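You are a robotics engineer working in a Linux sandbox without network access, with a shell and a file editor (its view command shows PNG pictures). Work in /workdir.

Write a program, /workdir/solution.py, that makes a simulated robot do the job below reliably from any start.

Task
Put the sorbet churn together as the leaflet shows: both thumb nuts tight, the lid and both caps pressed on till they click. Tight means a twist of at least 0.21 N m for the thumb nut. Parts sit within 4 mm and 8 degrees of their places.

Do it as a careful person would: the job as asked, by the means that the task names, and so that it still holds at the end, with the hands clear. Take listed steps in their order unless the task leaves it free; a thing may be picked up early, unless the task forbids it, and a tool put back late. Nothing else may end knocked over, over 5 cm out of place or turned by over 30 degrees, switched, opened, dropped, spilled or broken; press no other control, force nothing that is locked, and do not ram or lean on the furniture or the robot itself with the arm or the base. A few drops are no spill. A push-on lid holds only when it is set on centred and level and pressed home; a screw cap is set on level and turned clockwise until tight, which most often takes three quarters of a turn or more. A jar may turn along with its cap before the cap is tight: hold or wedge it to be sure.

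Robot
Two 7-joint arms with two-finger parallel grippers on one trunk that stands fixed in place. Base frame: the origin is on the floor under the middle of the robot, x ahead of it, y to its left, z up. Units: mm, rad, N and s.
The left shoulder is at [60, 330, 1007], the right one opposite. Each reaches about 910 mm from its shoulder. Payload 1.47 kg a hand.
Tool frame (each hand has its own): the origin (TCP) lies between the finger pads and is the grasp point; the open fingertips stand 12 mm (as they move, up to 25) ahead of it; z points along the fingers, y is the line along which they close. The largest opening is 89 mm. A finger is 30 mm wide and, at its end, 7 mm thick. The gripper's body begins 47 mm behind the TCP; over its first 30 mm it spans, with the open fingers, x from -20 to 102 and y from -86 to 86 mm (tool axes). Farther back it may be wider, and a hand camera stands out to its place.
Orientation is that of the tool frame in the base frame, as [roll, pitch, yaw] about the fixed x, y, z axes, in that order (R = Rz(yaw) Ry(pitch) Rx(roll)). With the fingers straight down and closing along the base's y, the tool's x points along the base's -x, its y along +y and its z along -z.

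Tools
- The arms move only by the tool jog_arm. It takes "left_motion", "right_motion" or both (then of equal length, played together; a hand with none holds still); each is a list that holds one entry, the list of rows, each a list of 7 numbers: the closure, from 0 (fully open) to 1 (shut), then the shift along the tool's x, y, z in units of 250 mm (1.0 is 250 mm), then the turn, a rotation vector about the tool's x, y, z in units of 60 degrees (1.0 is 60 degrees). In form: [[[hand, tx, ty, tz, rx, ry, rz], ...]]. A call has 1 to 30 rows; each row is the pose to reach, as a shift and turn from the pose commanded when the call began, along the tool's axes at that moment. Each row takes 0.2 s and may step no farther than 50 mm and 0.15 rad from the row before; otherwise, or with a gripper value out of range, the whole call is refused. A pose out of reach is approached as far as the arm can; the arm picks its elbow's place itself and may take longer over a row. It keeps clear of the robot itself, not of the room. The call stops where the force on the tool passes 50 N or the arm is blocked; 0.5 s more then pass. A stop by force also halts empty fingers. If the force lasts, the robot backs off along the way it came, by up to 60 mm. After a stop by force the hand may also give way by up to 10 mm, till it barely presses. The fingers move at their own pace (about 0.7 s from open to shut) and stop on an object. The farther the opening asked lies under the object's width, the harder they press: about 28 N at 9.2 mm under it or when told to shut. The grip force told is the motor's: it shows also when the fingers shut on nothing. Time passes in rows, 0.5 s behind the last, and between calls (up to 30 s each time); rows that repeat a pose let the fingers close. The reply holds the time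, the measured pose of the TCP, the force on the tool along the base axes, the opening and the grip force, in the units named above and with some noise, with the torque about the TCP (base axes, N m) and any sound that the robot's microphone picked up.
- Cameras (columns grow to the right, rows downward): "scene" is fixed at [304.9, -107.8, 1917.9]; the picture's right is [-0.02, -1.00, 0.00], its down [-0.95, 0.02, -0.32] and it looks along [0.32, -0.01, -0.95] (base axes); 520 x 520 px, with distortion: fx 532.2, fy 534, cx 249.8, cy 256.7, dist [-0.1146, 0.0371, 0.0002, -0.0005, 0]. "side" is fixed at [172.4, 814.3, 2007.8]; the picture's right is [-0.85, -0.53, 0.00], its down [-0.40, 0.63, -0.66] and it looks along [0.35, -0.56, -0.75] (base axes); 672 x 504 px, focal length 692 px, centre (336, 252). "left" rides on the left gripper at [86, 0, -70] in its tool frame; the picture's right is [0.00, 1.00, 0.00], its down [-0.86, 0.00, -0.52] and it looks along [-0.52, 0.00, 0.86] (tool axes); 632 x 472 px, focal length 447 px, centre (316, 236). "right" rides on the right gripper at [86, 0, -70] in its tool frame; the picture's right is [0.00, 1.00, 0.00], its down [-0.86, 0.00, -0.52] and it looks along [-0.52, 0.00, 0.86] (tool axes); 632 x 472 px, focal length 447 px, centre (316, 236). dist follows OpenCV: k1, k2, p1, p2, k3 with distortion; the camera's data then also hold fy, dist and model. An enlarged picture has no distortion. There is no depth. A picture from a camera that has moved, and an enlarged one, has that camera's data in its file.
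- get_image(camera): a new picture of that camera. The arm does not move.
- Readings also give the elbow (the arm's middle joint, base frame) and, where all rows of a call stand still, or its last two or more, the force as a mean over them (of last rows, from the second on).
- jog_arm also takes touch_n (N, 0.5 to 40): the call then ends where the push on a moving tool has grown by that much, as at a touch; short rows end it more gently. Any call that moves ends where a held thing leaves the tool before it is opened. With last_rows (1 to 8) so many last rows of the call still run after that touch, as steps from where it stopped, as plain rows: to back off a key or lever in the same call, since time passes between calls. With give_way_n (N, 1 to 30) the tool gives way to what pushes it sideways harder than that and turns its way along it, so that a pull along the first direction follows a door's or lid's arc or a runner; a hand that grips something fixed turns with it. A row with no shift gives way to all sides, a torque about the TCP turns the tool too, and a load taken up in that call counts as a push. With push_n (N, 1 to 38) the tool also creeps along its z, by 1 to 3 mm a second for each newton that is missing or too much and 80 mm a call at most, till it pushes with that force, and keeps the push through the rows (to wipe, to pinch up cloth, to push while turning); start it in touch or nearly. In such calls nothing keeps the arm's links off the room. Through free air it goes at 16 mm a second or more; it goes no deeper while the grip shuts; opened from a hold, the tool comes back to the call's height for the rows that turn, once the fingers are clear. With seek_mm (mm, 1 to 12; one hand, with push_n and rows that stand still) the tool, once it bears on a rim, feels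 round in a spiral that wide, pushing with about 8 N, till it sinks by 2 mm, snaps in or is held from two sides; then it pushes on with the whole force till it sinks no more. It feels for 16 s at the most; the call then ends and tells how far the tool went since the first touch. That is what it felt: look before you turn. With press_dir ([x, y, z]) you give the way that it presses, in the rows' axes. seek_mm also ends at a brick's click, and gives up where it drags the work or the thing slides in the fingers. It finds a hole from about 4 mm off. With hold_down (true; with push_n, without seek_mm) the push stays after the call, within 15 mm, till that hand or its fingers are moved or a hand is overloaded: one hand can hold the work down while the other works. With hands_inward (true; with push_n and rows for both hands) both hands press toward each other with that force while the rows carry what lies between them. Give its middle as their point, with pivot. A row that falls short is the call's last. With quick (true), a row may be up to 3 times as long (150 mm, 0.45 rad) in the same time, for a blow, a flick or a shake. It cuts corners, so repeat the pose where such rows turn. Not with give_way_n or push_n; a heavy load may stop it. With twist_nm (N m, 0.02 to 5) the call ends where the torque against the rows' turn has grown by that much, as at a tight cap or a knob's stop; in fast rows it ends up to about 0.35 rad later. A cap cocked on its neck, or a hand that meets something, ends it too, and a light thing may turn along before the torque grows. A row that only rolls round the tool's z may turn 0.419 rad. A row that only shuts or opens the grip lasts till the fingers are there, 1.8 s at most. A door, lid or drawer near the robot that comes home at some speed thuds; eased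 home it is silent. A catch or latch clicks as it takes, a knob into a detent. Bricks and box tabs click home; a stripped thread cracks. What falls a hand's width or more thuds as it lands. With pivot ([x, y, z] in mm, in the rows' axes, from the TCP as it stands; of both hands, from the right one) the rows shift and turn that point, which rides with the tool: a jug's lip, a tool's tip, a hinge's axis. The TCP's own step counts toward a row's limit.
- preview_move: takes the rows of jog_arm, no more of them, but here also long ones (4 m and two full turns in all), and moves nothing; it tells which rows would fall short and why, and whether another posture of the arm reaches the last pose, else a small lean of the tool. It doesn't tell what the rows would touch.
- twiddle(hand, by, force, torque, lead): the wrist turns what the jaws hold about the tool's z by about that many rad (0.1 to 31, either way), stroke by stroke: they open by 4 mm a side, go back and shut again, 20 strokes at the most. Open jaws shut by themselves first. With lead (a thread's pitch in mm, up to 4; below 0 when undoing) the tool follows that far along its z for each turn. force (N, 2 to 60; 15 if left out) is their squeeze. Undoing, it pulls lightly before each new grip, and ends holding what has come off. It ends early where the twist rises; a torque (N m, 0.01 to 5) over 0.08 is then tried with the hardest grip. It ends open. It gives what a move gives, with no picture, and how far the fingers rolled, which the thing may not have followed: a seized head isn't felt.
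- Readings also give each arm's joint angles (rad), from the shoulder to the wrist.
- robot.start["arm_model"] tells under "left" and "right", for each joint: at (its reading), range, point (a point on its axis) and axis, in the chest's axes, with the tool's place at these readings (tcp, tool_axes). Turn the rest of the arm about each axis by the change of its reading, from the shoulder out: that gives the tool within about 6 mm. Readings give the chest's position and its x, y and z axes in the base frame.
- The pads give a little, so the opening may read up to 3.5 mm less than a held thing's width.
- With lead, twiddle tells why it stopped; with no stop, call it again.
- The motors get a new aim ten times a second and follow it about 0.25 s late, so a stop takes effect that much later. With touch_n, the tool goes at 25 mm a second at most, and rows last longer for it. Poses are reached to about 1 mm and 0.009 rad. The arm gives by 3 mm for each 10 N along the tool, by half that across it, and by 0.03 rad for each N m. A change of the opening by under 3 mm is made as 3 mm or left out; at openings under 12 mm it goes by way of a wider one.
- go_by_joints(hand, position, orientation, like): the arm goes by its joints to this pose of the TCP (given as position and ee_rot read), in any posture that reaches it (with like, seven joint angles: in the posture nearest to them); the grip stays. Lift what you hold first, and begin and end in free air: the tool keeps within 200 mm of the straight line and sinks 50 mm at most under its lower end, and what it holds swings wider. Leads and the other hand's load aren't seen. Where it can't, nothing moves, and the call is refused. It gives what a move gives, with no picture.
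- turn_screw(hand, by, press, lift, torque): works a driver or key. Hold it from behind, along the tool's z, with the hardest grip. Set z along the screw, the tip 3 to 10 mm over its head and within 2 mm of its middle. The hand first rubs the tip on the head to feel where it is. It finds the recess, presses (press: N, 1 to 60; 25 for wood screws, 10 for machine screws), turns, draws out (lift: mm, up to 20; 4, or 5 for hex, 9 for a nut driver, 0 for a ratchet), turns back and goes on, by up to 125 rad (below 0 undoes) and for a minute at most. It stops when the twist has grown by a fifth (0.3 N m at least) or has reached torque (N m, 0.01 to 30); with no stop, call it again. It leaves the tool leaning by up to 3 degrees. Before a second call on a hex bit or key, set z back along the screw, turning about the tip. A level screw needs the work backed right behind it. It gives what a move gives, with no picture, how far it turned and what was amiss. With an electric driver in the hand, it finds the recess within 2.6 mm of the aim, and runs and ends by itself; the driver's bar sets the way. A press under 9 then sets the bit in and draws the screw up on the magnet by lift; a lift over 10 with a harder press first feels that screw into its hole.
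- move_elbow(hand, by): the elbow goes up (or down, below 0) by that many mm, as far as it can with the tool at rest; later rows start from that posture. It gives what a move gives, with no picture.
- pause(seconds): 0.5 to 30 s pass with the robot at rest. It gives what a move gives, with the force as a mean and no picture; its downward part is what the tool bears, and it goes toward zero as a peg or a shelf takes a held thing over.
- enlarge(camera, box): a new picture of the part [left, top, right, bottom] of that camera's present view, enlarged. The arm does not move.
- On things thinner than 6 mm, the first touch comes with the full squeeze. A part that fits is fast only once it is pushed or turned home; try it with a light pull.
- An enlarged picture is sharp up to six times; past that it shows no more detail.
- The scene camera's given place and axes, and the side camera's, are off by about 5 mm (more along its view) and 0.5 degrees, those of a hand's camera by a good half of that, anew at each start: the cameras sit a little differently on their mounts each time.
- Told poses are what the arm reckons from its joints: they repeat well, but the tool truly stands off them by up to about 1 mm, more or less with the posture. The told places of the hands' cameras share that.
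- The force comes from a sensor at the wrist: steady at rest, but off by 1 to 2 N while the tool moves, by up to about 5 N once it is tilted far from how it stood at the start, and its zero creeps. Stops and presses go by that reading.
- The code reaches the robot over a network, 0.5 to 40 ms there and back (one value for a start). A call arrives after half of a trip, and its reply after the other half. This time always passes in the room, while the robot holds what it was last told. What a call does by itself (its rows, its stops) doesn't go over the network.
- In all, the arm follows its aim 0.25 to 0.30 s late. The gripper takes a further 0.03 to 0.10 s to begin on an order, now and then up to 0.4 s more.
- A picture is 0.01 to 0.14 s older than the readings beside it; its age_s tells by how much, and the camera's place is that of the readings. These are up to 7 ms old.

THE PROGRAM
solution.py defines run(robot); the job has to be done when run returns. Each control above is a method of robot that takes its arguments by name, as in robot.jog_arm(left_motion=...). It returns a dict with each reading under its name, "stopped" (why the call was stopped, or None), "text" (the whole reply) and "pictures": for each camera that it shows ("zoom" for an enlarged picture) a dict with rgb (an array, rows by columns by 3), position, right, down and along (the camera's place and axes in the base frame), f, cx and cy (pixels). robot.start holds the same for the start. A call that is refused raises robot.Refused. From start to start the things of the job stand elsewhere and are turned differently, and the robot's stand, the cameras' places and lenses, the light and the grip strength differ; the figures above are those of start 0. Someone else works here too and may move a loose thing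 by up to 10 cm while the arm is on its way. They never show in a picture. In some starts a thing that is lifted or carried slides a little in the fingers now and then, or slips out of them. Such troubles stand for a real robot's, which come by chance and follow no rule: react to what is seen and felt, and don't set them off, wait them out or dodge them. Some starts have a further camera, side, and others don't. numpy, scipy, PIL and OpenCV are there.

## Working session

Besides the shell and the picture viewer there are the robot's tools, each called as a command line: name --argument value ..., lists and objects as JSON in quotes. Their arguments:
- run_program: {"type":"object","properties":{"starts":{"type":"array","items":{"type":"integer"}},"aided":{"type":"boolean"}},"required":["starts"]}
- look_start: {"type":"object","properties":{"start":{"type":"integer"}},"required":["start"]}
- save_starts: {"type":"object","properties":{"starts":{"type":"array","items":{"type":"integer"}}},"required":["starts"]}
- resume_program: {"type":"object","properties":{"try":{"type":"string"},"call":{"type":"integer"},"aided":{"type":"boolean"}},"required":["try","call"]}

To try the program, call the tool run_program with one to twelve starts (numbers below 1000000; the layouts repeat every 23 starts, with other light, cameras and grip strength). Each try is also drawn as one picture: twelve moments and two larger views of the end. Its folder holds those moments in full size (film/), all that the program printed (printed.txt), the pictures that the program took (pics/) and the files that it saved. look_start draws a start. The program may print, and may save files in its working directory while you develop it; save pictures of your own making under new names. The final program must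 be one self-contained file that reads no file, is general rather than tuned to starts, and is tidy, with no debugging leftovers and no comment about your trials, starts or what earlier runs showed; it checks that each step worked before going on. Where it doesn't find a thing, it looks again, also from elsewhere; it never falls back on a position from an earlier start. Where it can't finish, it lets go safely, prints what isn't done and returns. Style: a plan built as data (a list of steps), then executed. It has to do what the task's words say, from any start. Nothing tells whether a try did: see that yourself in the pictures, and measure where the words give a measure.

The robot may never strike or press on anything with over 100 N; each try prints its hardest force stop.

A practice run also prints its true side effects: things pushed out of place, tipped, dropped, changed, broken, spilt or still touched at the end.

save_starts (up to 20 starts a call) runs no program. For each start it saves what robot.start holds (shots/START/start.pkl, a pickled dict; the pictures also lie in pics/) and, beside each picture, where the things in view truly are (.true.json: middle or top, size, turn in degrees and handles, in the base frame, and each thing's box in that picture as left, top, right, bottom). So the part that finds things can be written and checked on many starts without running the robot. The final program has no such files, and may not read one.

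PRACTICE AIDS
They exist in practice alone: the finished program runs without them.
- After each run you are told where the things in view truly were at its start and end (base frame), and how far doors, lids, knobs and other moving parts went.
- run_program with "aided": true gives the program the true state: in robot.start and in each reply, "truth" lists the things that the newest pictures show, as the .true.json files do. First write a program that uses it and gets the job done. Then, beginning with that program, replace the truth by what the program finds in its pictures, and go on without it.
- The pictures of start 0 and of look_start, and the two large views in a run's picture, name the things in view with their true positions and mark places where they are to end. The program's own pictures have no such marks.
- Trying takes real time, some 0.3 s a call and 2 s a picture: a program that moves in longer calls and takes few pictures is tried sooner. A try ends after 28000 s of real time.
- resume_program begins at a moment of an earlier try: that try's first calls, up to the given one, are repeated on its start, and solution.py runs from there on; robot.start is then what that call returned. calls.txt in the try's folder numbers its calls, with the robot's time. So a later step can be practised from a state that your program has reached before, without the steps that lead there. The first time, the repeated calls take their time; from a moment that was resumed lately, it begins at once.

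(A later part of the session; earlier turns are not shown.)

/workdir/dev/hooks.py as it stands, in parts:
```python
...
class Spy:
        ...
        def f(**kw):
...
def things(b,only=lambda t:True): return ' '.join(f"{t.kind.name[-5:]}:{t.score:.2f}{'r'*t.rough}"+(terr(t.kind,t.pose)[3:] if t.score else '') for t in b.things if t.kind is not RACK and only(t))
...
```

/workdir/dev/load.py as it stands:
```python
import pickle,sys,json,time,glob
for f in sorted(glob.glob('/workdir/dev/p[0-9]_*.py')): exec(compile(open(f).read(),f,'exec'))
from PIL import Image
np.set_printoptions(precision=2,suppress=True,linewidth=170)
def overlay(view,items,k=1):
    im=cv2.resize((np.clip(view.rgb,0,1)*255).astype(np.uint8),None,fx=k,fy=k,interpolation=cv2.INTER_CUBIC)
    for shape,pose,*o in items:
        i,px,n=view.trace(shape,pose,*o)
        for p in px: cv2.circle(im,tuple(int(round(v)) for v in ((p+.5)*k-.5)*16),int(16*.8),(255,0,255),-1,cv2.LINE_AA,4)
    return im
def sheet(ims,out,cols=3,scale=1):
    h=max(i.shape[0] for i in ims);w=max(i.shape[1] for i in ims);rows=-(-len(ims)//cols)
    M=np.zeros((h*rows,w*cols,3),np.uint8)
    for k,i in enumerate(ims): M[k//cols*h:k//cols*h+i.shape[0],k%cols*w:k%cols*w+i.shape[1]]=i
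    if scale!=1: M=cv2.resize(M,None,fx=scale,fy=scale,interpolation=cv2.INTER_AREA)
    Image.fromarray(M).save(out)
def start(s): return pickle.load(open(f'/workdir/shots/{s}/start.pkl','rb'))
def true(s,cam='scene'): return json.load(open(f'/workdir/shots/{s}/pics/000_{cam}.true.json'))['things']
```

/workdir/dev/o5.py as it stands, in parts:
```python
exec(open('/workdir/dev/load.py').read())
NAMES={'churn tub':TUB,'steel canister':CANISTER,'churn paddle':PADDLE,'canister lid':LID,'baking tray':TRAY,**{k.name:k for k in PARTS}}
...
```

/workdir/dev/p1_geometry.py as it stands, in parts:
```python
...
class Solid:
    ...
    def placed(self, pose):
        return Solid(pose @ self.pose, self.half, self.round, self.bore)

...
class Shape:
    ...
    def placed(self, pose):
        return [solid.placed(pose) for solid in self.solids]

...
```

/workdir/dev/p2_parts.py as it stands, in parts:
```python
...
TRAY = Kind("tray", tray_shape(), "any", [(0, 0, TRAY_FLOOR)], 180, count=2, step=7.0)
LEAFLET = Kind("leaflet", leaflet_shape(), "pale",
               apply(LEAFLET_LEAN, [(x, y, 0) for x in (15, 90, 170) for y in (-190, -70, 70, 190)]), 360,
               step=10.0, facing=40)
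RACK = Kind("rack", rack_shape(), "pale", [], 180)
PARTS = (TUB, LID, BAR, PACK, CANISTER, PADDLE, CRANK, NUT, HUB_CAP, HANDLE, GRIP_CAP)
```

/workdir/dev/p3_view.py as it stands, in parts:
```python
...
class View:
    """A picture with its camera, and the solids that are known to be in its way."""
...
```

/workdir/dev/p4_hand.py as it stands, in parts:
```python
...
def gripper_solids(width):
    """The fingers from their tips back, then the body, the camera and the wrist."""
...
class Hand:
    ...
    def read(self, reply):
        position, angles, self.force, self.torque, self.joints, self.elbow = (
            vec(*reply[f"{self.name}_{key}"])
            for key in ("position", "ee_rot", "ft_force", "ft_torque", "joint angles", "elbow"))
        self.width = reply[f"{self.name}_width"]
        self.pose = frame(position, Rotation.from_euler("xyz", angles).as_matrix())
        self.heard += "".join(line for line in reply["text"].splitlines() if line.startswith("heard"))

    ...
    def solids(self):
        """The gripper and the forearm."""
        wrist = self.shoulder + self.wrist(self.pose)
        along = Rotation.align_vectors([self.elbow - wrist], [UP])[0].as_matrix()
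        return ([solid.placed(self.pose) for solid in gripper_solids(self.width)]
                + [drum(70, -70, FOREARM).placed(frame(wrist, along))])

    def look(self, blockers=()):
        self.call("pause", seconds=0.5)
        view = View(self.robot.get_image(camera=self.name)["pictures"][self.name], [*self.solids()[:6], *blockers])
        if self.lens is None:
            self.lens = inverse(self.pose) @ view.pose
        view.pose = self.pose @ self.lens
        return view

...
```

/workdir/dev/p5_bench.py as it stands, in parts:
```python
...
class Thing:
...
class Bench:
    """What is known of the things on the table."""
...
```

run_program --starts '[0,2,3,5,7,9,11,15,18,19]' --aided true

```text
start 0: the program ran to its end; ended at 665 s after 378 calls; force stops 0; side effects: none; picture: runs/019_start0/film.png
truly, at the start (base frame, mm): churn tub middle [627.0, -128.0, 818.0], turned -148.0 degrees; steel canister middle [749.0, -482.0, 794.0], turned -94.0 degrees; freezer pack middle [645.0, -314.0, 790.0], turned -4.0 degrees; freezer pack middle [642.0, -364.0, 790.0], turned -4.0 degrees; freezer pack middle [639.0, -414.0, 790.0], turned -4.0 degrees; freezer pack middle [635.0, -464.0, 790.0], turned -4.0 degrees; churn paddle middle [758.0, -357.0, 821.0], turned -94.0 degrees; cross bar middle [770.0, 160.0, 750.0], turned -90.0 degrees; crank middle [598.0, 121.0, 772.0], turned -115.0 degrees; wooden grip middle [678.0, 125.0, 762.0], turned 126.0 degrees; canister lid middle [657.0, 259.0, 755.0], turned 63.0 degrees; thumb nut middle [710.0, 170.0, 751.0], turned -90.0 degrees; thumb nut middle [852.0, 209.0, 747.0], turned -135.0 degrees; red hub cap middle [710.0, 52.0, 751.0], turned -90.0 degrees; green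 grip cap middle [648.0, 65.0, 751.0], turned -90.0 degrees
truly, at the end (base frame, mm): churn tub middle [611.0, -117.0, 818.0], turned -91.0 degrees; steel canister middle [749.0, -482.0, 794.0], turned -94.0 degrees; freezer pack middle [645.0, -314.0, 790.0], turned -4.0 degrees; freezer pack middle [642.0, -364.0, 790.0], turned -4.0 degrees; freezer pack middle [639.0, -414.0, 790.0], turned -4.0 degrees; freezer pack middle [635.0, -464.0, 790.0], turned -4.0 degrees; churn paddle middle [758.0, -357.0, 821.0], turned -94.0 degrees; cross bar middle [770.0, 160.0, 750.0], turned -90.0 degrees; crank middle [598.0, 121.0, 772.0], turned -115.0 degrees; wooden grip middle [678.0, 125.0, 762.0], turned 126.0 degrees; canister lid middle [657.0, 259.0, 755.0], turned 63.0 degrees; thumb nut middle [710.0, 170.0, 751.0], turned -90.0 degrees; thumb nut middle [852.0, 209.0, 747.0], turned -135.0 degrees; red hub cap middle [710.0, 52.0, 751.0], turned -90.0 degrees; green grip cap middle [648.0, 65.0, 751.0], turned -90.0 degrees
canister into the tub: the canister is seen somewhere else each time
canister into the tub: the canister is seen somewhere else each time
canister into the tub: the canister is seen somewhere else each time
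canister into the tub: the canister is seen somewhere else each time
Not done: canister into the tub; freezer pack 1 into its slot; freezer pack 2 into its slot; freezer pack 3 into its slot; freezer pack 4 into its slot; paddle into the canister; lid pressed on; cross bar over the posts; left thumb nut onto its stud; left thumb nut run down; right thumb nut onto its stud; right thumb nut run down; right thumb nut tight; left thumb nut tight; crank onto the paddle; red cap pressed onto the hub; wooden grip onto the pin; green cap pressed onto the pin; hands clear

start 2: the program ran to its end; ended at 289 s after 138 calls; force stops 0; side effects: none; picture: runs/019_start2/film.png
truly, at the start (base frame, mm): churn tub middle [648.0, -65.0, 818.0], turned -179.0 degrees; steel canister middle [730.0, -415.0, 794.0], turned -89.0 degrees; freezer pack middle [613.0, -257.0, 790.0], turned 1.0 degrees; freezer pack middle [613.0, -307.0, 790.0], turned 1.0 degrees; freezer pack middle [614.0, -357.0, 790.0], turned 1.0 degrees; freezer pack middle [615.0, -406.0, 790.0], turned 1.0 degrees; churn paddle middle [728.0, -290.0, 821.0], turned -89.0 degrees; cross bar middle [770.0, 210.0, 750.0], turned -90.0 degrees; crank middle [600.0, 250.0, 772.0], turned -94.0 degrees; wooden grip middle [671.0, 238.0, 762.0], turned 102.0 degrees; canister lid middle [680.0, 310.0, 755.0], turned -90.0 degrees; thumb nut middle [585.0, 343.0, 751.0], turned -147.0 degrees; thumb nut middle [854.0, 263.0, 747.0], turned -23.0 degrees; red hub cap middle [710.0, 102.0, 751.0], turned -90.0 degrees; green grip cap middle [648.0, 115.0, 751.0], turned -90.0 degrees; baking tray middle [688.0, 220.0, 746.0], turned -90.0 degrees
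truly, at the end (base frame, mm): churn tub middle [651.0, -62.0, 818.0], turned -173.0 degrees; steel canister middle [730.0, -415.0, 794.0], turned -89.0 degrees; freezer pack middle [613.0, -257.0, 790.0], turned 1.0 degrees; freezer pack middle [613.0, -307.0, 790.0], turned 1.0 degrees; freezer pack middle [614.0, -357.0, 790.0], turned 1.0 degrees; freezer pack middle [615.0, -406.0, 790.0], turned 1.0 degrees; churn paddle middle [728.0, -290.0, 821.0], turned -89.0 degrees; cross bar middle [770.0, 210.0, 750.0], turned -90.0 degrees; crank middle [600.0, 250.0, 772.0], turned -94.0 degrees; wooden grip middle [671.0, 238.0, 762.0], turned 102.0 degrees; canister lid middle [680.0, 310.0, 755.0], turned -90.0 degrees; thumb nut middle [585.0, 343.0, 751.0], turned -147.0 degrees; thumb nut middle [854.0, 263.0, 747.0], turned -23.0 degrees; red hub cap middle [710.0, 102.0, 751.0], turned -90.0 degrees; green grip cap middle [648.0, 115.0, 751.0], turned -90.0 degrees
draw the tub within reach: the jaws did not close on the tub
draw the tub within reach: the jaws did not close on the tub
draw the tub within reach: the jaws did not close on the tub
draw the tub within reach: the fingers met something beside the tub
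Not done: draw the tub within reach; check the hand cameras; canister into the tub; freezer pack 1 into its slot; freezer pack 2 into its slot; freezer pack 3 into its slot; freezer pack 4 into its slot; paddle into the canister; lid pressed on; cross bar over the posts; left thumb nut onto its stud; left thumb nut run down; right thumb nut onto its stud; right thumb nut run down; right thumb nut tight; left thumb nut tight; crank onto the paddle; red cap pressed onto the hub; wooden grip onto the pin; green cap pressed onto the pin; hands clear

start 3: the program ran to its end; ended at 290 s after 134 calls; force stops 0; side effects: none; picture: runs/019_start3/film.png
truly, at the start (base frame, mm): churn tub middle [669.0, 61.0, 818.0], turned -178.0 degrees; steel canister middle [720.0, -347.0, 794.0], turned -84.0 degrees; freezer pack middle [590.0, -200.0, 790.0], turned 6.0 degrees; freezer pack middle [595.0, -249.0, 790.0], turned 6.0 degrees; freezer pack middle [600.0, -299.0, 790.0], turned 6.0 degrees; freezer pack middle [605.0, -349.0, 790.0], turned 6.0 degrees; churn paddle middle [708.0, -223.0, 821.0], turned -84.0 degrees; cross bar middle [770.0, 310.0, 750.0], turned -90.0 degrees; crank middle [593.0, 426.0, 772.0], turned 99.0 degrees; wooden grip middle [677.0, 266.0, 762.0], turned 28.0 degrees; canister lid middle [680.0, 410.0, 755.0], turned -90.0 degrees; thumb nut middle [852.0, 292.0, 747.0], turned 82.0 degrees; thumb nut middle [611.0, 279.0, 751.0], turned 70.0 degrees; red hub cap middle [710.0, 202.0, 751.0], turned -90.0 degrees; green grip cap middle [648.0, 215.0, 751.0], turned -90.0 degrees; baking tray middle [688.0, 320.0, 746.0], turned -90.0 degrees
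truly, at the end (base frame, mm): churn tub middle [672.0, 60.0, 818.0], turned -179.0 degrees; steel canister middle [720.0, -347.0, 794.0], turned -84.0 degrees; freezer pack middle [590.0, -200.0, 790.0], turned 6.0 degrees; freezer pack middle [595.0, -249.0, 790.0], turned 6.0 degrees; freezer pack middle [600.0, -299.0, 790.0], turned 6.0 degrees; freezer pack middle [605.0, -349.0, 790.0], turned 6.0 degrees; churn paddle middle [708.0, -223.0, 821.0], turned -84.0 degrees; cross bar middle [770.0, 310.0, 750.0], turned -90.0 degrees; crank middle [593.0, 426.0, 772.0], turned 99.0 degrees; wooden grip middle [677.0, 266.0, 762.0], turned 28.0 degrees; canister lid middle [680.0, 410.0, 755.0], turned -90.0 degrees; thumb nut middle [852.0, 292.0, 747.0], turned 82.0 degrees; thumb nut middle [611.0, 279.0, 751.0], turned 70.0 degrees; red hub cap middle [710.0, 202.0, 751.0], turned -90.0 degrees; green grip cap middle [648.0, 215.0, 751.0], turned -90.0 degrees
draw the tub within reach: the jaws did not close on the tub
draw the tub within reach: the jaws did not close on the tub
draw the tub within reach: the jaws did not close on the tub
draw the tub within reach: the fingers met something beside the tub
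Not done: draw the tub within reach; check the hand cameras; canister into the tub; freezer pack 1 into its slot; freezer pack 2 into its slot; freezer pack 3 into its slot; freezer pack 4 into its slot; paddle into the canister; lid pressed on; cross bar over the posts; left thumb nut onto its stud; left thumb nut run down; right thumb nut onto its stud; right thumb nut run down; right thumb nut tight; left thumb nut tight; crank onto the paddle; red cap pressed onto the hub; wooden grip onto the pin; green cap pressed onto the pin; hands clear

start 5: the program ran to its end; ended at 1027 s after 505 calls; force stops 0; side effects: none; picture: runs/019_start5/film.png
truly, at the start (base frame, mm): churn tub middle [678.0, -17.0, 818.0], turned -71.0 degrees; steel canister middle [786.0, -382.0, 794.0], turned -78.0 degrees; freezer pack middle [639.0, -250.0, 790.0], turned 12.0 degrees; freezer pack middle [650.0, -299.0, 790.0], turned 12.0 degrees; freezer pack middle [660.0, -348.0, 790.0], turned 12.0 degrees; freezer pack middle [671.0, -397.0, 790.0], turned 12.0 degrees; churn paddle middle [759.0, -260.0, 821.0], turned -78.0 degrees; cross bar middle [770.0, 260.0, 750.0], turned -90.0 degrees; crank middle [595.0, 349.0, 772.0], turned 117.0 degrees; wooden grip middle [751.0, 392.0, 762.0], turned 106.0 degrees; canister lid middle [680.0, 360.0, 755.0], turned -90.0 degrees; thumb nut middle [684.0, 248.0, 751.0], turned 165.0 degrees; thumb nut middle [846.0, 249.0, 747.0], turned -85.0 degrees; red hub cap middle [710.0, 152.0, 751.0], turned -90.0 degrees; green grip cap middle [648.0, 165.0, 751.0], turned -90.0 degrees; baking tray middle [724.0, -334.0, 753.0], turned -78.0 degrees
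truly, at the end (base frame, mm): churn tub middle [678.0, -17.0, 818.0], turned -71.0 degrees; steel canister middle [786.0, -382.0, 794.0], turned -78.0 degrees; freezer pack middle [639.0, -250.0, 790.0], turned 12.0 degrees; freezer pack middle [650.0, -299.0, 790.0], turned 12.0 degrees; freezer pack middle [660.0, -348.0, 790.0], turned 12.0 degrees; freezer pack middle [671.0, -397.0, 790.0], turned 12.0 degrees; churn paddle middle [759.0, -260.0, 821.0], turned -78.0 degrees; cross bar middle [770.0, 260.0, 750.0], turned -90.0 degrees; crank middle [595.0, 349.0, 772.0], turned 117.0 degrees; wooden grip middle [751.0, 392.0, 762.0], turned 106.0 degrees; canister lid middle [680.0, 360.0, 755.0], turned -90.0 degrees; thumb nut middle [684.0, 248.0, 751.0], turned 165.0 degrees; thumb nut middle [846.0, 249.0, 747.0], turned -85.0 degrees; red hub cap middle [710.0, 152.0, 751.0], turned -90.0 degrees; green grip cap middle [648.0, 165.0, 751.0], turned -90.0 degrees
calibrate the hand cameras: the tub is not where it was seen
draw the tub within reach: the tub is seen somewhere else each time
draw the tub within reach: the tub is seen somewhere else each time
draw the tub within reach: the tub is seen somewhere else each time
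draw the tub within reach: the tub is seen somewhere else each time
Not done: draw the tub within reach; check the hand cameras; canister into the tub; freezer pack 1 into its slot; freezer pack 2 into its slot; freezer pack 3 into its slot; freezer pack 4 into its slot; paddle into the canister; lid pressed on; cross bar over the posts; left thumb nut onto its stud; left thumb nut run down; right thumb nut onto its stud; right thumb nut run down; right thumb nut tight; left thumb nut tight; crank onto the paddle; red cap pressed onto the hub; wooden grip onto the pin; green cap pressed onto the pin; hands clear

start 7: the program ran to its end; ended at 285 s after 135 calls; force stops 0; side effects: none; picture: runs/019_start7/film.png
truly, at the start (base frame, mm): churn tub middle [679.0, -69.0, 818.0], turned 9.0 degrees; steel canister middle [750.0, -437.0, 794.0], turned -79.0 degrees; freezer pack middle [607.0, -301.0, 790.0], turned 11.0 degrees; freezer pack middle [616.0, -350.0, 790.0], turned 11.0 degrees; freezer pack middle [625.0, -400.0, 790.0], turned 11.0 degrees; freezer pack middle [635.0, -449.0, 790.0], turned 11.0 degrees; churn paddle middle [726.0, -314.0, 821.0], turned -79.0 degrees; cross bar middle [770.0, 210.0, 750.0], turned -90.0 degrees; crank middle [609.0, 221.0, 772.0], turned 89.0 degrees; wooden grip middle [819.0, 294.0, 758.0], turned -119.0 degrees; canister lid middle [680.0, 310.0, 755.0], turned -90.0 degrees; thumb nut middle [589.0, 297.0, 751.0], turned -90.0 degrees; thumb nut middle [715.0, 177.0, 751.0], turned 1.0 degrees; red hub cap middle [710.0, 102.0, 751.0], turned -90.0 degrees; green grip cap middle [648.0, 115.0, 751.0], turned -90.0 degrees; baking tray middle [688.0, 220.0, 746.0], turned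 -90.0 degrees
truly, at the end (base frame, mm): churn tub middle [684.0, -68.0, 818.0], turned 4.0 degrees; steel canister middle [750.0, -437.0, 794.0], turned -79.0 degrees; freezer pack middle [607.0, -301.0, 790.0], turned 11.0 degrees; freezer pack middle [616.0, -350.0, 790.0], turned 11.0 degrees; freezer pack middle [625.0, -400.0, 790.0], turned 11.0 degrees; freezer pack middle [635.0, -449.0, 790.0], turned 11.0 degrees; churn paddle middle [726.0, -314.0, 821.0], turned -79.0 degrees; cross bar middle [770.0, 210.0, 750.0], turned -90.0 degrees; crank middle [609.0, 221.0, 772.0], turned 89.0 degrees; wooden grip middle [819.0, 294.0, 758.0], turned -119.0 degrees; canister lid middle [680.0, 310.0, 755.0], turned -90.0 degrees; thumb nut middle [589.0, 297.0, 751.0], turned -90.0 degrees; thumb nut middle [715.0, 177.0, 751.0], turned 1.0 degrees; red hub cap middle [710.0, 102.0, 751.0], turned -90.0 degrees; green grip cap middle [648.0, 115.0, 751.0], turned -90.0 degrees
draw the tub within reach: the jaws did not close on the tub
draw the tub within reach: the jaws did not close on the tub
draw the tub within reach: the jaws did not close on the tub
draw the tub within reach: the fingers met something beside the tub
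Not done: draw the tub within reach; check the hand cameras; canister into the tub; freezer pack 1 into its slot; freezer pack 2 into its slot; freezer pack 3 into its slot; freezer pack 4 into its slot; paddle into the canister; lid pressed on; cross bar over the posts; left thumb nut onto its stud; left thumb nut run down; right thumb nut onto its stud; right thumb nut run down; right thumb nut tight; left thumb nut tight; crank onto the paddle; red cap pressed onto the hub; wooden grip onto the pin; green cap pressed onto the pin; hands clear

start 9: the program ran to its end; ended at 296 s after 138 calls; force stops 0; side effects: none; picture: runs/019_start9/film.png
truly, at the start (base frame, mm): churn tub middle [717.0, -195.0, 818.0], turned -176.0 degrees; steel canister middle [789.0, -516.0, 794.0], turned -71.0 degrees; freezer pack middle [627.0, -403.0, 790.0], turned 19.0 degrees; freezer pack middle [644.0, -450.0, 790.0], turned 19.0 degrees; freezer pack middle [660.0, -498.0, 790.0], turned 19.0 degrees; freezer pack middle [677.0, -545.0, 790.0], turned 19.0 degrees; churn paddle middle [747.0, -398.0, 821.0], turned -71.0 degrees; cross bar middle [792.0, 118.0, 750.0], turned -87.0 degrees; crank middle [609.0, 127.0, 772.0], turned -100.0 degrees; wooden grip middle [620.0, 237.0, 762.0], turned -115.0 degrees; canister lid middle [696.0, 213.0, 755.0], turned -87.0 degrees; thumb nut middle [733.0, 75.0, 751.0], turned -66.0 degrees; thumb nut middle [777.0, 254.0, 751.0], turned -42.0 degrees; red hub cap middle [738.0, 7.0, 751.0], turned -87.0 degrees; green grip cap middle [676.0, 16.0, 751.0], turned -87.0 degrees; baking tray middle [709.0, 123.0, 746.0], turned -87.0 degrees
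truly, at the end (base frame, mm): churn tub middle [724.0, -194.0, 818.0], turned -168.0 degrees; steel canister middle [789.0, -516.0, 794.0], turned -71.0 degrees; freezer pack middle [627.0, -403.0, 790.0], turned 19.0 degrees; freezer pack middle [644.0, -450.0, 790.0], turned 19.0 degrees; freezer pack middle [660.0, -498.0, 790.0], turned 19.0 degrees; freezer pack middle [677.0, -545.0, 790.0], turned 19.0 degrees; churn paddle middle [747.0, -398.0, 821.0], turned -71.0 degrees; cross bar middle [792.0, 118.0, 750.0], turned -87.0 degrees; crank middle [609.0, 127.0, 772.0], turned -100.0 degrees; wooden grip middle [620.0, 237.0, 762.0], turned -115.0 degrees; canister lid middle [696.0, 213.0, 755.0], turned -87.0 degrees; thumb nut middle [733.0, 75.0, 751.0], turned -66.0 degrees; thumb nut middle [777.0, 254.0, 751.0], turned -42.0 degrees; red hub cap middle [738.0, 7.0, 751.0], turned -87.0 degrees; green grip cap middle [676.0, 16.0, 751.0], turned -87.0 degrees
draw the tub within reach: the jaws did not close on the tub
draw the tub within reach: the jaws did not close on the tub
draw the tub within reach: the jaws did not close on the tub
draw the tub within reach: the jaws did not close on the tub
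Not done: draw the tub within reach; check the hand cameras; canister into the tub; freezer pack 1 into its slot; freezer pack 2 into its slot; freezer pack 3 into its slot; freezer pack 4 into its slot; paddle into the canister; lid pressed on; cross bar over the posts; left thumb nut onto its stud; left thumb nut run down; right thumb nut onto its stud; right thumb nut run down; right thumb nut tight; left thumb nut tight; crank onto the paddle; red cap pressed onto the hub; wooden grip onto the pin; green cap pressed onto the pin; hands clear

start 11: the program ran to its end; ended at 1452 s after 741 calls; force stops 0; side effects: none; picture: runs/019_start11/film.png
truly, at the start (base frame, mm): churn tub middle [595.0, -118.0, 818.0], turned -98.0 degrees; steel canister middle [820.0, -474.0, 794.0], turned -65.0 degrees; freezer pack middle [648.0, -378.0, 790.0], turned 25.0 degrees; freezer pack middle [669.0, -423.0, 790.0], turned 25.0 degrees; freezer pack middle [690.0, -469.0, 790.0], turned 25.0 degrees; freezer pack middle [711.0, -514.0, 790.0], turned 25.0 degrees; churn paddle middle [767.0, -361.0, 821.0], turned -65.0 degrees; cross bar middle [770.0, 160.0, 750.0], turned -90.0 degrees; crank middle [611.0, 138.0, 772.0], turned 86.0 degrees; wooden grip middle [671.0, 181.0, 762.0], turned -175.0 degrees; canister lid middle [680.0, 260.0, 755.0], turned -90.0 degrees; thumb nut middle [832.0, 143.0, 747.0], turned -40.0 degrees; thumb nut middle [588.0, 210.0, 751.0], turned -11.0 degrees; red hub cap middle [710.0, 52.0, 751.0], turned -90.0 degrees; green grip cap middle [648.0, 65.0, 751.0], turned -90.0 degrees; baking tray middle [688.0, 170.0, 746.0], turned -90.0 degrees
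truly, at the end (base frame, mm): churn tub middle [589.0, -122.0, 818.0], turned -99.0 degrees; steel canister middle [589.0, -123.0, 804.0], turned 18.0 degrees; freezer pack middle [621.0, -165.0, 800.0], turned 36.0 degrees; freezer pack middle [544.0, -155.0, 800.0], turned 126.0 degrees; freezer pack middle [633.0, -89.0, 800.0], turned 127.0 degrees; freezer pack middle [556.0, -78.0, 800.0], turned -143.0 degrees; churn paddle middle [589.0, -123.0, 835.0], turned -98.0 degrees; cross bar middle [589.0, -122.0, 878.0], turned -99.0 degrees; crank middle [611.0, 138.0, 772.0], turned 86.0 degrees; wooden grip middle [671.0, 181.0, 762.0], turned -175.0 degrees; canister lid middle [589.0, -123.0, 859.0], turned -128.0 degrees; thumb nut middle [603.0, -35.0, 891.0], turned -115.0 degrees; thumb nut middle [575.0, -209.0, 891.0], turned -10.0 degrees; red hub cap middle [710.0, 52.0, 751.0], turned -90.0 degrees; green grip cap middle [648.0, 65.0, 751.0], turned -90.0 degrees
right thumb nut tight: the thumb nut does not get tight
right thumb nut tight: the thumb nut does not get tight
right thumb nut tight: the thumb nut does not get tight
right thumb nut tight: the thumb nut does not get tight
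Not done: right thumb nut tight; left thumb nut tight; crank onto the paddle; red cap pressed onto the hub; wooden grip onto the pin; green cap pressed onto the pin; hands clear

start 15: the program ran to its end; ended at 323 s after 148 calls; force stops 0; side effects: none; picture: runs/019_start15/film.png
truly, at the start (base frame, mm): churn tub middle [682.0, -56.0, 818.0], turned 10.0 degrees; steel canister middle [719.0, -387.0, 794.0], turned -89.0 degrees; freezer pack middle [602.0, -228.0, 790.0], turned 1.0 degrees; freezer pack middle [603.0, -278.0, 790.0], turned 1.0 degrees; freezer pack middle [603.0, -328.0, 790.0], turned 1.0 degrees; freezer pack middle [604.0, -378.0, 790.0], turned 1.0 degrees; churn paddle middle [718.0, -262.0, 821.0], turned -89.0 degrees; cross bar middle [770.0, 210.0, 750.0], turned -90.0 degrees; crank middle [598.0, 170.0, 772.0], turned 89.0 degrees; wooden grip middle [825.0, 200.0, 758.0], turned 30.0 degrees; canister lid middle [619.0, 329.0, 756.0], turned -75.0 degrees; thumb nut middle [641.0, 231.0, 751.0], turned -169.0 degrees; thumb nut middle [824.0, 252.0, 747.0], turned 89.0 degrees; red hub cap middle [710.0, 102.0, 751.0], turned -90.0 degrees; green grip cap middle [648.0, 115.0, 751.0], turned -90.0 degrees
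truly, at the end (base frame, mm): churn tub middle [683.0, -57.0, 818.0], turned 8.0 degrees; steel canister middle [719.0, -387.0, 794.0], turned -89.0 degrees; freezer pack middle [602.0, -228.0, 790.0], turned 1.0 degrees; freezer pack middle [603.0, -278.0, 790.0], turned 1.0 degrees; freezer pack middle [603.0, -328.0, 790.0], turned 1.0 degrees; freezer pack middle [604.0, -378.0, 790.0], turned 1.0 degrees; churn paddle middle [718.0, -262.0, 821.0], turned -89.0 degrees; cross bar middle [770.0, 210.0, 750.0], turned -90.0 degrees; crank middle [598.0, 170.0, 772.0], turned 89.0 degrees; wooden grip middle [825.0, 200.0, 758.0], turned 30.0 degrees; canister lid middle [619.0, 329.0, 756.0], turned -75.0 degrees; thumb nut middle [641.0, 231.0, 751.0], turned -169.0 degrees; thumb nut middle [824.0, 252.0, 747.0], turned 89.0 degrees; red hub cap middle [710.0, 102.0, 751.0], turned -90.0 degrees; green grip cap middle [648.0, 115.0, 751.0], turned -90.0 degrees
draw the tub within reach: the fingers met something beside the tub
draw the tub within reach: the jaws did not close on the tub
draw the tub within reach: the fingers met something beside the tub
draw the tub within reach: the fingers met something beside the tub
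Not done: draw the tub within reach; check the hand cameras; canister into the tub; freezer pack 1 into its slot; freezer pack 2 into its slot; freezer pack 3 into its slot; freezer pack 4 into its slot; paddle into the canister; lid pressed on; cross bar over the posts; left thumb nut onto its stud; left thumb nut run down; right thumb nut onto its stud; right thumb nut run down; right thumb nut tight; left thumb nut tight; crank onto the paddle; red cap pressed onto the hub; wooden grip onto the pin; green cap pressed onto the pin; hands clear

start 18: the program ran to its end; ended at 291 s after 140 calls; force stops 0; side effects: none; picture: runs/019_start18/film.png
truly, at the start (base frame, mm): churn tub middle [697.0, 32.0, 818.0], turned 170.0 degrees; steel canister middle [783.0, -326.0, 794.0], turned -74.0 degrees; freezer pack middle [629.0, -203.0, 790.0], turned 16.0 degrees; freezer pack middle [643.0, -251.0, 790.0], turned 16.0 degrees; freezer pack middle [656.0, -299.0, 790.0], turned 16.0 degrees; freezer pack middle [670.0, -348.0, 790.0], turned 16.0 degrees; churn paddle middle [750.0, -206.0, 821.0], turned -74.0 degrees; cross bar middle [770.0, 310.0, 750.0], turned -90.0 degrees; crank middle [609.0, 306.0, 772.0], turned 174.0 degrees; wooden grip middle [659.0, 254.0, 762.0], turned -130.0 degrees; canister lid middle [616.0, 410.0, 755.0], turned 34.0 degrees; thumb nut middle [849.0, 277.0, 747.0], turned -71.0 degrees; thumb nut middle [710.0, 260.0, 751.0], turned -90.0 degrees; red hub cap middle [710.0, 202.0, 751.0], turned -90.0 degrees; green grip cap middle [648.0, 215.0, 751.0], turned -90.0 degrees; baking tray middle [688.0, 320.0, 746.0], turned -90.0 degrees
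truly, at the end (base frame, mm): churn tub middle [703.0, 33.0, 818.0], turned 178.0 degrees; steel canister middle [783.0, -326.0, 794.0], turned -74.0 degrees; freezer pack middle [629.0, -203.0, 790.0], turned 16.0 degrees; freezer pack middle [643.0, -251.0, 790.0], turned 16.0 degrees; freezer pack middle [656.0, -299.0, 790.0], turned 16.0 degrees; freezer pack middle [670.0, -348.0, 790.0], turned 16.0 degrees; churn paddle middle [750.0, -206.0, 821.0], turned -74.0 degrees; cross bar middle [770.0, 310.0, 750.0], turned -90.0 degrees; crank middle [609.0, 306.0, 772.0], turned 174.0 degrees; wooden grip middle [659.0, 254.0, 762.0], turned -130.0 degrees; canister lid middle [616.0, 410.0, 755.0], turned 34.0 degrees; thumb nut middle [849.0, 277.0, 747.0], turned -71.0 degrees; thumb nut middle [710.0, 260.0, 751.0], turned -90.0 degrees; red hub cap middle [710.0, 202.0, 751.0], turned -90.0 degrees; green grip cap middle [648.0, 215.0, 751.0], turned -90.0 degrees
draw the tub within reach: the jaws did not close on the tub
draw the tub within reach: the jaws did not close on the tub
draw the tub within reach: the jaws did not close on the tub
draw the tub within reach: the jaws did not close on the tub
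Not done: draw the tub within reach; check the hand cameras; canister into the tub; freezer pack 1 into its slot; freezer pack 2 into its slot; freezer pack 3 into its slot; freezer pack 4 into its slot; paddle into the canister; lid pressed on; cross bar over the posts; left thumb nut onto its stud; left thumb nut run down; right thumb nut onto its stud; right thumb nut run down; right thumb nut tight; left thumb nut tight; crank onto the paddle; red cap pressed onto the hub; wooden grip onto the pin; green cap pressed onto the pin; hands clear

start 19: the program ran to its end; ended at 270 s after 125 calls; force stops 0; side effects: none; picture: runs/019_start19/film.png
truly, at the start (base frame, mm): churn tub middle [665.0, -33.0, 818.0], turned -14.0 degrees; steel canister middle [749.0, -360.0, 794.0], turned -89.0 degrees; freezer pack middle [630.0, -203.0, 790.0], turned 1.0 degrees; freezer pack middle [631.0, -253.0, 790.0], turned 1.0 degrees; freezer pack middle [633.0, -303.0, 790.0], turned 1.0 degrees; freezer pack middle [634.0, -353.0, 790.0], turned 1.0 degrees; churn paddle middle [746.0, -235.0, 821.0], turned -89.0 degrees; cross bar middle [784.0, 262.0, 750.0], turned -91.0 degrees; crank middle [609.0, 219.0, 772.0], turned -89.0 degrees; wooden grip middle [609.0, 370.0, 762.0], turned 110.0 degrees; canister lid middle [696.0, 364.0, 755.0], turned -91.0 degrees; thumb nut middle [658.0, 259.0, 751.0], turned -41.0 degrees; thumb nut middle [732.0, 272.0, 751.0], turned -155.0 degrees; red hub cap middle [721.0, 156.0, 751.0], turned -91.0 degrees; green grip cap middle [659.0, 170.0, 751.0], turned -91.0 degrees; baking tray middle [698.0, -301.0, 753.0], turned -89.0 degrees
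truly, at the end (base frame, mm): churn tub middle [665.0, -33.0, 818.0], turned -14.0 degrees; steel canister middle [749.0, -360.0, 794.0], turned -89.0 degrees; freezer pack middle [630.0, -203.0, 790.0], turned 1.0 degrees; freezer pack middle [631.0, -253.0, 790.0], turned 1.0 degrees; freezer pack middle [633.0, -303.0, 790.0], turned 1.0 degrees; freezer pack middle [634.0, -353.0, 790.0], turned 1.0 degrees; churn paddle middle [746.0, -235.0, 821.0], turned -89.0 degrees; cross bar middle [784.0, 262.0, 750.0], turned -91.0 degrees; crank middle [609.0, 219.0, 772.0], turned -89.0 degrees; wooden grip middle [609.0, 370.0, 762.0], turned 110.0 degrees; canister lid middle [696.0, 364.0, 755.0], turned -91.0 degrees; thumb nut middle [658.0, 259.0, 751.0], turned -41.0 degrees; thumb nut middle [732.0, 272.0, 751.0], turned -155.0 degrees; red hub cap middle [721.0, 156.0, 751.0], turned -91.0 degrees; green grip cap middle [659.0, 170.0, 751.0], turned -91.0 degrees
draw the tub within reach: the fingers met something beside the tub
draw the tub within reach: the fingers met something beside the tub
draw the tub within reach: the fingers met something beside the tub
draw the tub within reach: the fingers met something beside the tub
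Not done: draw the tub within reach; check the hand cameras; canister into the tub; freezer pack 1 into its slot; freezer pack 2 into its slot; freezer pack 3 into its slot; freezer pack 4 into its slot; paddle into the canister; lid pressed on; cross bar over the posts; left thumb nut onto its stud; left thumb nut run down; right thumb nut onto its stud; right thumb nut run down; right thumb nut tight; left thumb nut tight; crank onto the paddle; red cap pressed onto the hub; wooden grip onto the pin; green cap pressed onto the pin; hands clear
```

```bash
cd /workdir/runs; awk 'NR%4==1' ../dev/mon.txt | head -14; c(){ cut -c1-${2:-190}; }; echo ==2; grep -A14 "DRAW THE" 019_start2/log.txt | c; echo ==19; grep -A9 "DRAW THE" 019_start19/log.txt | c; echo ==0; grep -A22 "DRAW THE" 019_start0/log.txt | c;  echo ==5; sed -n 3,8p 019_start5/log.txt | c;  grep -A12 "DRAW THE" 019_start5/log.txt | c; echo == 11; grep -A22 "RIGHT THUMB NUT TIGHT" 019_start11/log.txt | c
```

```text
15:19:51 0.39 0.15 0.06 300/3984  0.8 python3.13  0.3 process_api  0.2 kdamond.0 
15:23:51 10.73 4.13 1.54 1483/3984 24.7 python3.13 24.5 python3.13 24.3 python3.13 
15:27:53 10.34 8.07 3.81 1245/3984 19.6 python3.13 19.3 python3.13 18.5 python3.13 
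15:31:54 3.61 5.26 3.60 1309/3984 21.6 python3.13 17.2 python3.13 17.1 python3.13 
15:35:54 0.85 3.21 3.17 651/3984 21.9 python3.13 14.8 python3.13 10.8 python3.13 
15:39:54 0.61 1.75 2.57 697/3984 20.7 python3.13 15.1 python3.13  9.4 python3.13 
15:43:54 0.27 0.92 2.03 593/3984 19.7 python3.13  8.2 python3.13  1.0 kdamond.0 
15:47:55 0.51 0.63 1.65 589/3984  100 ps 19.4 python3.13  7.6 python3.13 
15:51:55 0.05 0.32 1.28 460/3984  6.7 python3.13  0.9 kdamond.0  0.8 python3.13 
15:55:55 0.12 0.19 1.00 420/3984  6.1 python3.13  0.8 kdamond.0  0.8 python3.13 
15:59:55 0.03 0.10 0.77 388/3984  5.6 python3.13  0.8 python3.13  0.8 kdamond.0 
16:03:55 0.12 0.09 0.61 387/3984  5.4 python3.13  0.8 python3.13  0.8 kdamond.0 
16:07:56 0.09 0.08 0.48 336/3984 50.0 ps  0.8 python3.13  0.7 kdamond.0 
==2
  121 #51 DRAW THE TUB WITHIN REACH (real 501s cpu 83)
  121 #51    spot 2.0s [646.9 -64.3 740. ] h0 t0 -> ('[646.9 -74.3 740. ] h-70 t0', 0.0)
  121 #51    plan 0.6s left [631.7  -8.3 824.1] h15 t18 open49 at(np.float64(-15.01150461594621), np.float64(56.02369792476596)) margin109 berth10.0 score0.93 err[-1.1  0.7  0. ] yaw-0.7
  132 #57    plan 0.2s left [632.   -9.2 824. ] h15 t18 open49 at(np.float64(-15.01150461594621), np.float64(56.02369792476596)) margin108 berth10.0 score0.95 err[-0.6 -0.1 -0. ] yaw-0.6
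  140 #61    plan 0.2s left [631.7  -8.9 824.2] h15 t18 open49 at(np.float64(-15.01150461594621), np.float64(56.02369792476596)) margin108 berth10.0 score0.92 err[-0.8  0.2  0.2] yaw-0.5
  151 #67    TROUBLE the jaws did not close on the tub
  162 #74       seek 2s tub:0.97[-0.1  0.1  0.1] yaw-0.8
  162 #74    spot 3.0s [648.9 -63.9 740.1] h2 t-0 -> ('[648.9 -73.9 740.1] h-70 t-0', 0.0)
  162 #74    plan 0.7s left [631.7  -8.5 824.2] h17 t18 open49 at(np.float64(-15.01150461594621), np.float64(56.02369792476596)) margin107 berth10.0 score0.97 err[-0.1  0.1  0.1] yaw-0.8
  177 #80    plan 0.1s left [631.5  -9.  824.1] h17 t18 open49 at(np.float64(-15.01150461594621), np.float64(56.02369792476596)) margin106 berth10.0 score0.93 err[-0.3 -0.3  0.1] yaw-0.7
  184 #84    plan 0.2s left [631.1  -8.6 824.3] h18 t18 open49 at(np.float64(-15.01150461594621), np.float64(56.02369792476596)) margin107 berth10.0 score0.92 err[-0.5  0.1  0.3] yaw-0.5
  195 #90    TROUBLE the jaws did not close on the tub
  208 #97       seek 2s tub:0.97[-0.5  0.   0.2] yaw-0.0
  208 #97    spot 2.2s [649.4 -63.  740.2] h4 t-0 -> ('[649.4 -73.  740.2] h-70 t-0', 0.0)
  208 #97    plan 0.5s left [630.6  -8.1 824.3] h19 t18 open49 at(np.float64(-15.01150461594621), np.float64(56.02369792476596)) margin106 berth10.0 score0.97 err[-0.5  0.   0.2] yaw-0.0
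==19
  113 #45 DRAW THE TUB WITHIN REACH (real 512s cpu 82)
  113 #45    spot 1.6s [664.8 -33.6 740. ] h166 t0 -> ('[654.8 -13.6 740. ] h90 t0', 0.0)
  113 #45    plan 0.4s left [648.5  22.  824.1] h16 t18 open49 at(np.float64(29.000000000000007), np.float64(-50.22947341949744)) margin111 berth10.0 score0.92 err[-0.2 -0.6  0. ] yaw0.3
  125 #51    plan 0.2s left [647.9  21.2 824.1] h16 t18 open49 at(np.float64(29.000000000000007), np.float64(-50.22947341949744)) margin111 berth10.0 score0.95 err[-0.9 -1.5  0. ] yaw0.2
  132 #55    plan 0.3s left [647.4  21.3 824.2] h16 t18 open49 at(np.float64(29.000000000000007), np.float64(-50.22947341949744)) margin111 berth10.0 score0.95 err[-1.4 -1.4  0.1] yaw0.2
  142 #59       touch [647.9  21.7 835.1] [-0.2  0.   1.5]
  142 #59    TROUBLE the fingers met something beside the tub
  152 #66       seek 2s tub:0.96[-1.3 -1.6  0. ] yaw0.1
  152 #66    spot 2.2s [663.7 -34.6 740. ] h166 t0 -> ('[653.7 -14.6 740. ] h90 t0', 0.0)
  152 #66    plan 0.6s left [647.6  21.2 824.1] h16 t18 open49 at(np.float64(29.000000000000007), np.float64(-50.22947341949744)) margin111 berth10.0 score0.96 err[-1.3 -1.6  0. ] yaw0.1
==0
  123 #53 DRAW THE TUB WITHIN REACH (real 507s cpu 79)
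  123 #53    spot 1.3s [ 627.2 -128.2  740. ] h32 t-0 -> ('[ 607.2 -118.2  740. ] h90 t-0', np.float64(0.1))
  123 #53    plan 0.7s right [ 628.8 -186.1  823.1] h2 t12 open49 at(np.float64(-29.000000000000025), np.float64(-50.229473419497424)) margin185 berth10.0 score0.94 err[ 0.2 -0.2 -0. ] yaw-0
  139 #60    plan 0.2s right [ 628.3 -186.2  823. ] h1 t12 open49 at(np.float64(-29.000000000000025), np.float64(-50.229473419497424)) margin185 berth10.0 score0.92 err[-0.2 -0.2 -0.1] yaw-0
  145 #64    plan 0.2s right [ 628.2 -186.   823.1] h1 t12 open49 at(np.float64(-29.000000000000025), np.float64(-50.229473419497424)) margin185 berth10.0 score0.90 err[-0.3 -0.  -0. ] yaw-0
  156 #69    grabbed w 37.1 f [-1.4  2.7  2.9] 26.8
  173 #78       refit tub 0.29 by [ 0.9  0.4  0.  -0.   0.   0.3] err[-2.4 -2.2  0. ] yaw1.3
  173 #78 CHECK THE HAND CAMERAS (real 569s cpu 84)
  221 #106     [array([ 5.6,  0.8, -6.3, -0.2,  0.3,  0. ]), array([-2. , -0.7, -2.9,  0. , -0. ,  0.1])] tub:0.93[-0.5 -0.6  0.1] yaw-0.4
  221 #106 CANISTER INTO THE TUB (real 630s cpu 89)
  236 #115     2s tub:0.93[-0.5 -0.6  0.1] yaw-0.4 lid:0.99[ 0.5  1.5 -0.1] s bar:0.68[ 1.7  1.4 -0. ] yaw-0.0  pack:1.00[-0.5  0.4 -4.4] yaw-0.3  pack:0.98[-0.8  0.8 -4.5] yaw-0.1  pack:0.9
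  236 #115    plan 0.1s right [ 749.6 -482.2  839.7] h-15 t18 open89 at(0, 0) margin90 berth10.0 score0.81 err[ 0.6 -0.2 -3.9]
  249 #122    plan 0.1s right [ 748.6 -481.4  839.7] h-15 t18 open89 at(0, 0) margin91 berth10.0 score0.66 err[-0.4  0.6 -3.9]
  258 #126       LOST ['canister']
  258 #126       seek 0s ister:0.00
  262 #129       seek 1s ister:0.81[ 0.4  0.2 -3.9]
  262 #129    plan 0.1s right [ 749.4 -481.8  839.7] h-15 t18 open89 at(0, 0) margin90 berth10.0 score0.81 err[ 0.4  0.2 -3.9]
  266 #133    plan 0.1s right [ 748.6 -481.8  839.7] h-15 t18 open89 at(0, 0) margin91 berth10.0 score0.64 err[-0.4  0.2 -3.9]
  275 #137       LOST ['canister']
  275 #137       seek 1s ister:0.00
  279 #140       seek 1s ister:0.78[ 0.3  0.  -3.9]
  279 #140    plan 0.1s right [ 749.3 -482.   839.7] h-15 t18 open89 at(0, 0) margin90 berth10.0 score0.78 err[ 0.3  0.  -3.9]
  284 #144    plan 0.1s right [ 748.8 -481.7  839.7] h-15 t18 open89 at(0, 0) margin90 berth10.0 score0.66 err[-0.2  0.3 -3.9]
==5
    7 #3 CALIBRATE THE HAND CAMERAS (real 371s cpu 75)
   80 #16       seek 3s tub:0.92r[-11.8  12.3  -0. ] yaw-0.3
   80 #16    TROUBLE the tub is not where it was seen
  142 #38     [array([-10.9,   1.1,  14.9,   0.1,   0.1,  -0. ]), array([ 2.8, -0.7, -2.1, -0.1,  0.1,  0. ])] tub:0.94[-0.6 -0.3  0. ] yaw-0.2
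  142 #38 LOOK AT THE PARTS (real 585s cpu 124)
  152 #44       LOST ['lid', 'cross bar', 'thumb nut', 'red hub cap', 'tray']
  234 #86 DRAW THE TUB WITHIN REACH (real 736s cpu 164)
  244 #92       seek 3s tub:0.96[-0.9  0.   0. ] yaw-0.2
  244 #92    spot 0.7s [677.1 -17.  740. ] h109 t0 -> ('[657.1 -17.  740. ] h90 t0', 0.0)
  244 #92    plan 0.2s left [638.9 -60.6 824.1] h-41 t18 open49 at(np.float64(-28.999999999999986), np.float64(50.229473419497445)) margin98 berth10.0 score0.96 err[-0.9  0.   0. ] yaw-0.2
  259 #99       refit tub 0.26 by [ 0.5  0.2  0.  -0.   0.   0.3] err[-0.4  0.2  0. ] yaw0.2
  259 #99       LOST ['tub', 'thumb nut']
  259 #99       seek 2s tub:0.00
  273 #105       seek 3s tub:0.95[-0.6 -0.2  0. ] yaw-0.3
  273 #105    plan 0.2s left [639.1 -60.8 824.1] h-41 t18 open49 at(np.float64(-28.999999999999986), np.float64(50.229473419497445)) margin98 berth10.0 score0.95 err[-0.6 -0.2  0. ] yaw-0.3
  286 #112       refit tub 0.25 by [ 0.3  0.1  0.  -0.  -0.  -0.1] err[-0.3 -0.1  0. ] yaw-0.4
  286 #112       LOST ['tub', 'red hub cap']
  286 #112       seek 2s tub:0.00
  299 #118       seek 2s tub:0.95[-1.  -0.2  0. ] yaw-0.2
== 11
 1049 #443 RIGHT THUMB NUT TIGHT (real 1942s cpu 124)
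 1060 #450       refit tub 0.88 by [ 1.1 -0.3  0.1  0.  -0.   0.2] err[0.4 0.3 0.2] yaw-0.2
 1065 #453    straddle left height -0.4 [605.7 -30.  916.7] h68 t-10 [ 0.  -0.4 -0.3] err[ 0.4 -0.4  0.3]
 1078 #461    straddle right height -0.4 [ 583.1 -205.   914.2] h48 t-0 [0.6 0.2 0.2] err[-0.   0.3  0.4]
 1084 #465       < jog_arm stopped in row 8 (right hand): the torque grew by the amount asked; the commanded pose is now the measured one
 1084 #465       turned 22.4 w25.9 [-11.   5. -15.] [0.4 0.8 0.3]
 1087 #468       TWIST -0.150 [('tub', -97.0), ('nut', -114.0), ('nut', 4.0)]
 1093 #472       < jog_arm stopped in row 9 (right hand): the torque grew by the amount asked; the commanded pose is now the measured one
 1093 #472       turned 22.3 w25.9 [  5.  -5. -27.] [-0.3  0.9 -0.1]
 1095 #475       TWIST -0.275 [('tub', -97.0), ('nut', -113.0), ('nut', 4.0)]
 1101 #479       < jog_arm stopped in row 10 (right hand): the torque grew by the amount asked; the commanded pose is now the measured one
 1101 #479       turned 23.4 w25.6 [  4.  -5. -33.] [0.  0.2 0. ]
 1104 #482       TWIST -0.330 [('tub', -97.0), ('nut', -113.0), ('nut', 3.0)]
 1110 #486       < jog_arm stopped in row 10 (right hand): the torque grew by the amount asked; the commanded pose is now the measured one
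 1110 #486       turned 24.4 w25.9 [  3.  -4. -30.] [ 0.6  0.2 -0.2]
 1112 #489       TWIST -0.300 [('tub', -97.0), ('nut', -114.0), ('nut', 2.0)]
 1119 #493       < jog_arm stopped in row 11 (right hand): the torque grew by the amount asked; the commanded pose is now the measured one
 1119 #493       turned 25.2 w25.9 [-10.   3. -23.] [ 0.4  0.6 -0.1]
 1121 #496       TWIST -0.230 [('tub', -97.0), ('nut', -113.0), ('nut', 1.0)]
 1127 #500       < jog_arm stopped in row 11 (right hand): the torque grew by the amount asked; the commanded pose is now the measured one
 1127 #500       turned 26.4 w25.9 [ -7.   1. -27.] [0.3 0.2 0.1]
 1130 #503       TWIST -0.265 [('tub', -97.0), ('nut', -114.0), ('nut', 0.0)]
 1136 #507       < jog_arm stopped in row 11 (right hand): the torque grew by the amount asked; the commanded pose is now the measured one
```

```bash
cd /workdir/dev; cat > rp.py <<'E'
exec(open('/workdir/dev/load.py').read())
import os
K={k.name:k for k in PARTS+(TRAY,LEAFLET,RACK)}
def pics(run): return [f for f in sorted(glob.glob(f'/workdir/runs/{run}/pics/*.png'),key=lambda f:int(os.path.basename(f).split('_')[0])) if not os.path.basename(f).startswith('000')]
def picture(f):
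    d=json.load(open(f[:-4]+'.json'));d['rgb']=np.array(Image.open(f).convert('RGB'));return d
def dev(run): return pickle.load(open(f'/workdir/runs/{run}/dev.pkl','rb'))
def bench(d):
    b=Bench();b.things[:]=[Thing(K[n],*r) for n,*r in d['things']];b.tub=b.things[0];b.sides=d['sides'];return b
def replay(run,call,D=None):
    D=D or dev(run);v=min(D['views'],key=lambda v:abs(v['call']-call));i=int(v['hand']=='right')
    view=View(picture(pics(run)[v['pic']-1]),[s.placed(v['pose']) for s in gripper_solids(v['width'])[:6]])
    view.pose=v['pose']@v['after']['hands'][i][0]
    return view,bench(v['before']),bench(v['after']),v
def show(view,b,k=1): return overlay(view,[(t.kind.shape,t.pose,b.solids([t])) for t in b.things if t.score and t.kind is not RACK],k)
E
cat > t.py <<'E'
exec(open('/workdir/dev/rp.py').read())
P=pics('019_start5');print([os.path.basename(p) for p in P[:14]]);print({k:v for k,v in picture(P[1]).items() if k!='rgb'})
s=start(5);c=s['pictures']['left'];print(c['f'],c.get('dist'),c['rgb'].shape)
ims=[]
for run,calls in (('019_start5',(44,99)),('019_start0',(50,126))):
  for c in calls:
    view,b,a,v=replay(run,c);ims.append(show(view,b));print(run,v['call'],[(t.kind.name,round(t.score,2)) for t in a.things if t.kind is TRAY])
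sheet(ims,'/workdir/dev/t.png',2)
E
python3 t.py; grep -n "LOST\|tray" ../runs/019_start0/log.txt | head -8 | sed 's/tub:.*p cap/ /' | cut -c1-200
```

```text
['004_scene.png', '009_left.png', '013_left.png', '017_left.png', '021_scene.png', '026_left.png', '030_left.png', '034_left.png', '042_right.png', '046_right.png', '049_right.png', '057_left.png', '064_right.png', '071_left.png']
{'position': [702.4, -26.3, 1085.1], 'right': [-0.4803, -0.8771, 0.0071], 'down': [-0.8652, 0.4752, 0.1601], 'along': [-0.1438, 0.0707, -0.9871], 'f': 447.4, 'cx': 316.0, 'cy': 236.0, 'age_s': 0.114}
447.4 None (472, 632, 3)
019_start5 44 [('tray', 0.0), ('tray', 0.86)]
019_start5 99 [('tray', 0.0), ('tray', 1.0)]
019_start0 47 [('tray', 1.0), ('tray', 0.67)]
019_start0 126 [('tray', 1.0), ('tray', 0.67)]
2:    7 #3     66s  :1.00r[-1.2  7.8 -3.7] tray:0.87r tray:0.67r aflet:0.80r (np.float32(-596.98254), 500)
6:  123 #53     7s  :1.00[0.2 1.2 0.3] tray:1.00 tray:0.67r aflet:0.80r[-96.6  12.1   0.6] yaw90.2
17:  236 #115     2s  :1.00[1.3 1.8 0.3] tray:1.00 tray:0.67r aflet:0.80r[-96.6  12.1   0.6] yaw90.2
20:  258 #126       LOST ['canister']
25:  275 #137       LOST ['canister']
30:  292 #148       LOST ['canister']
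35:  310 #159       LOST ['canister']
42:  354 #187     10s  :1.00[1.6 1.9 0.3] tray:0.96 tray:0.67r aflet:0.80r[-96.6  12.1   0.6] yaw90.2
```

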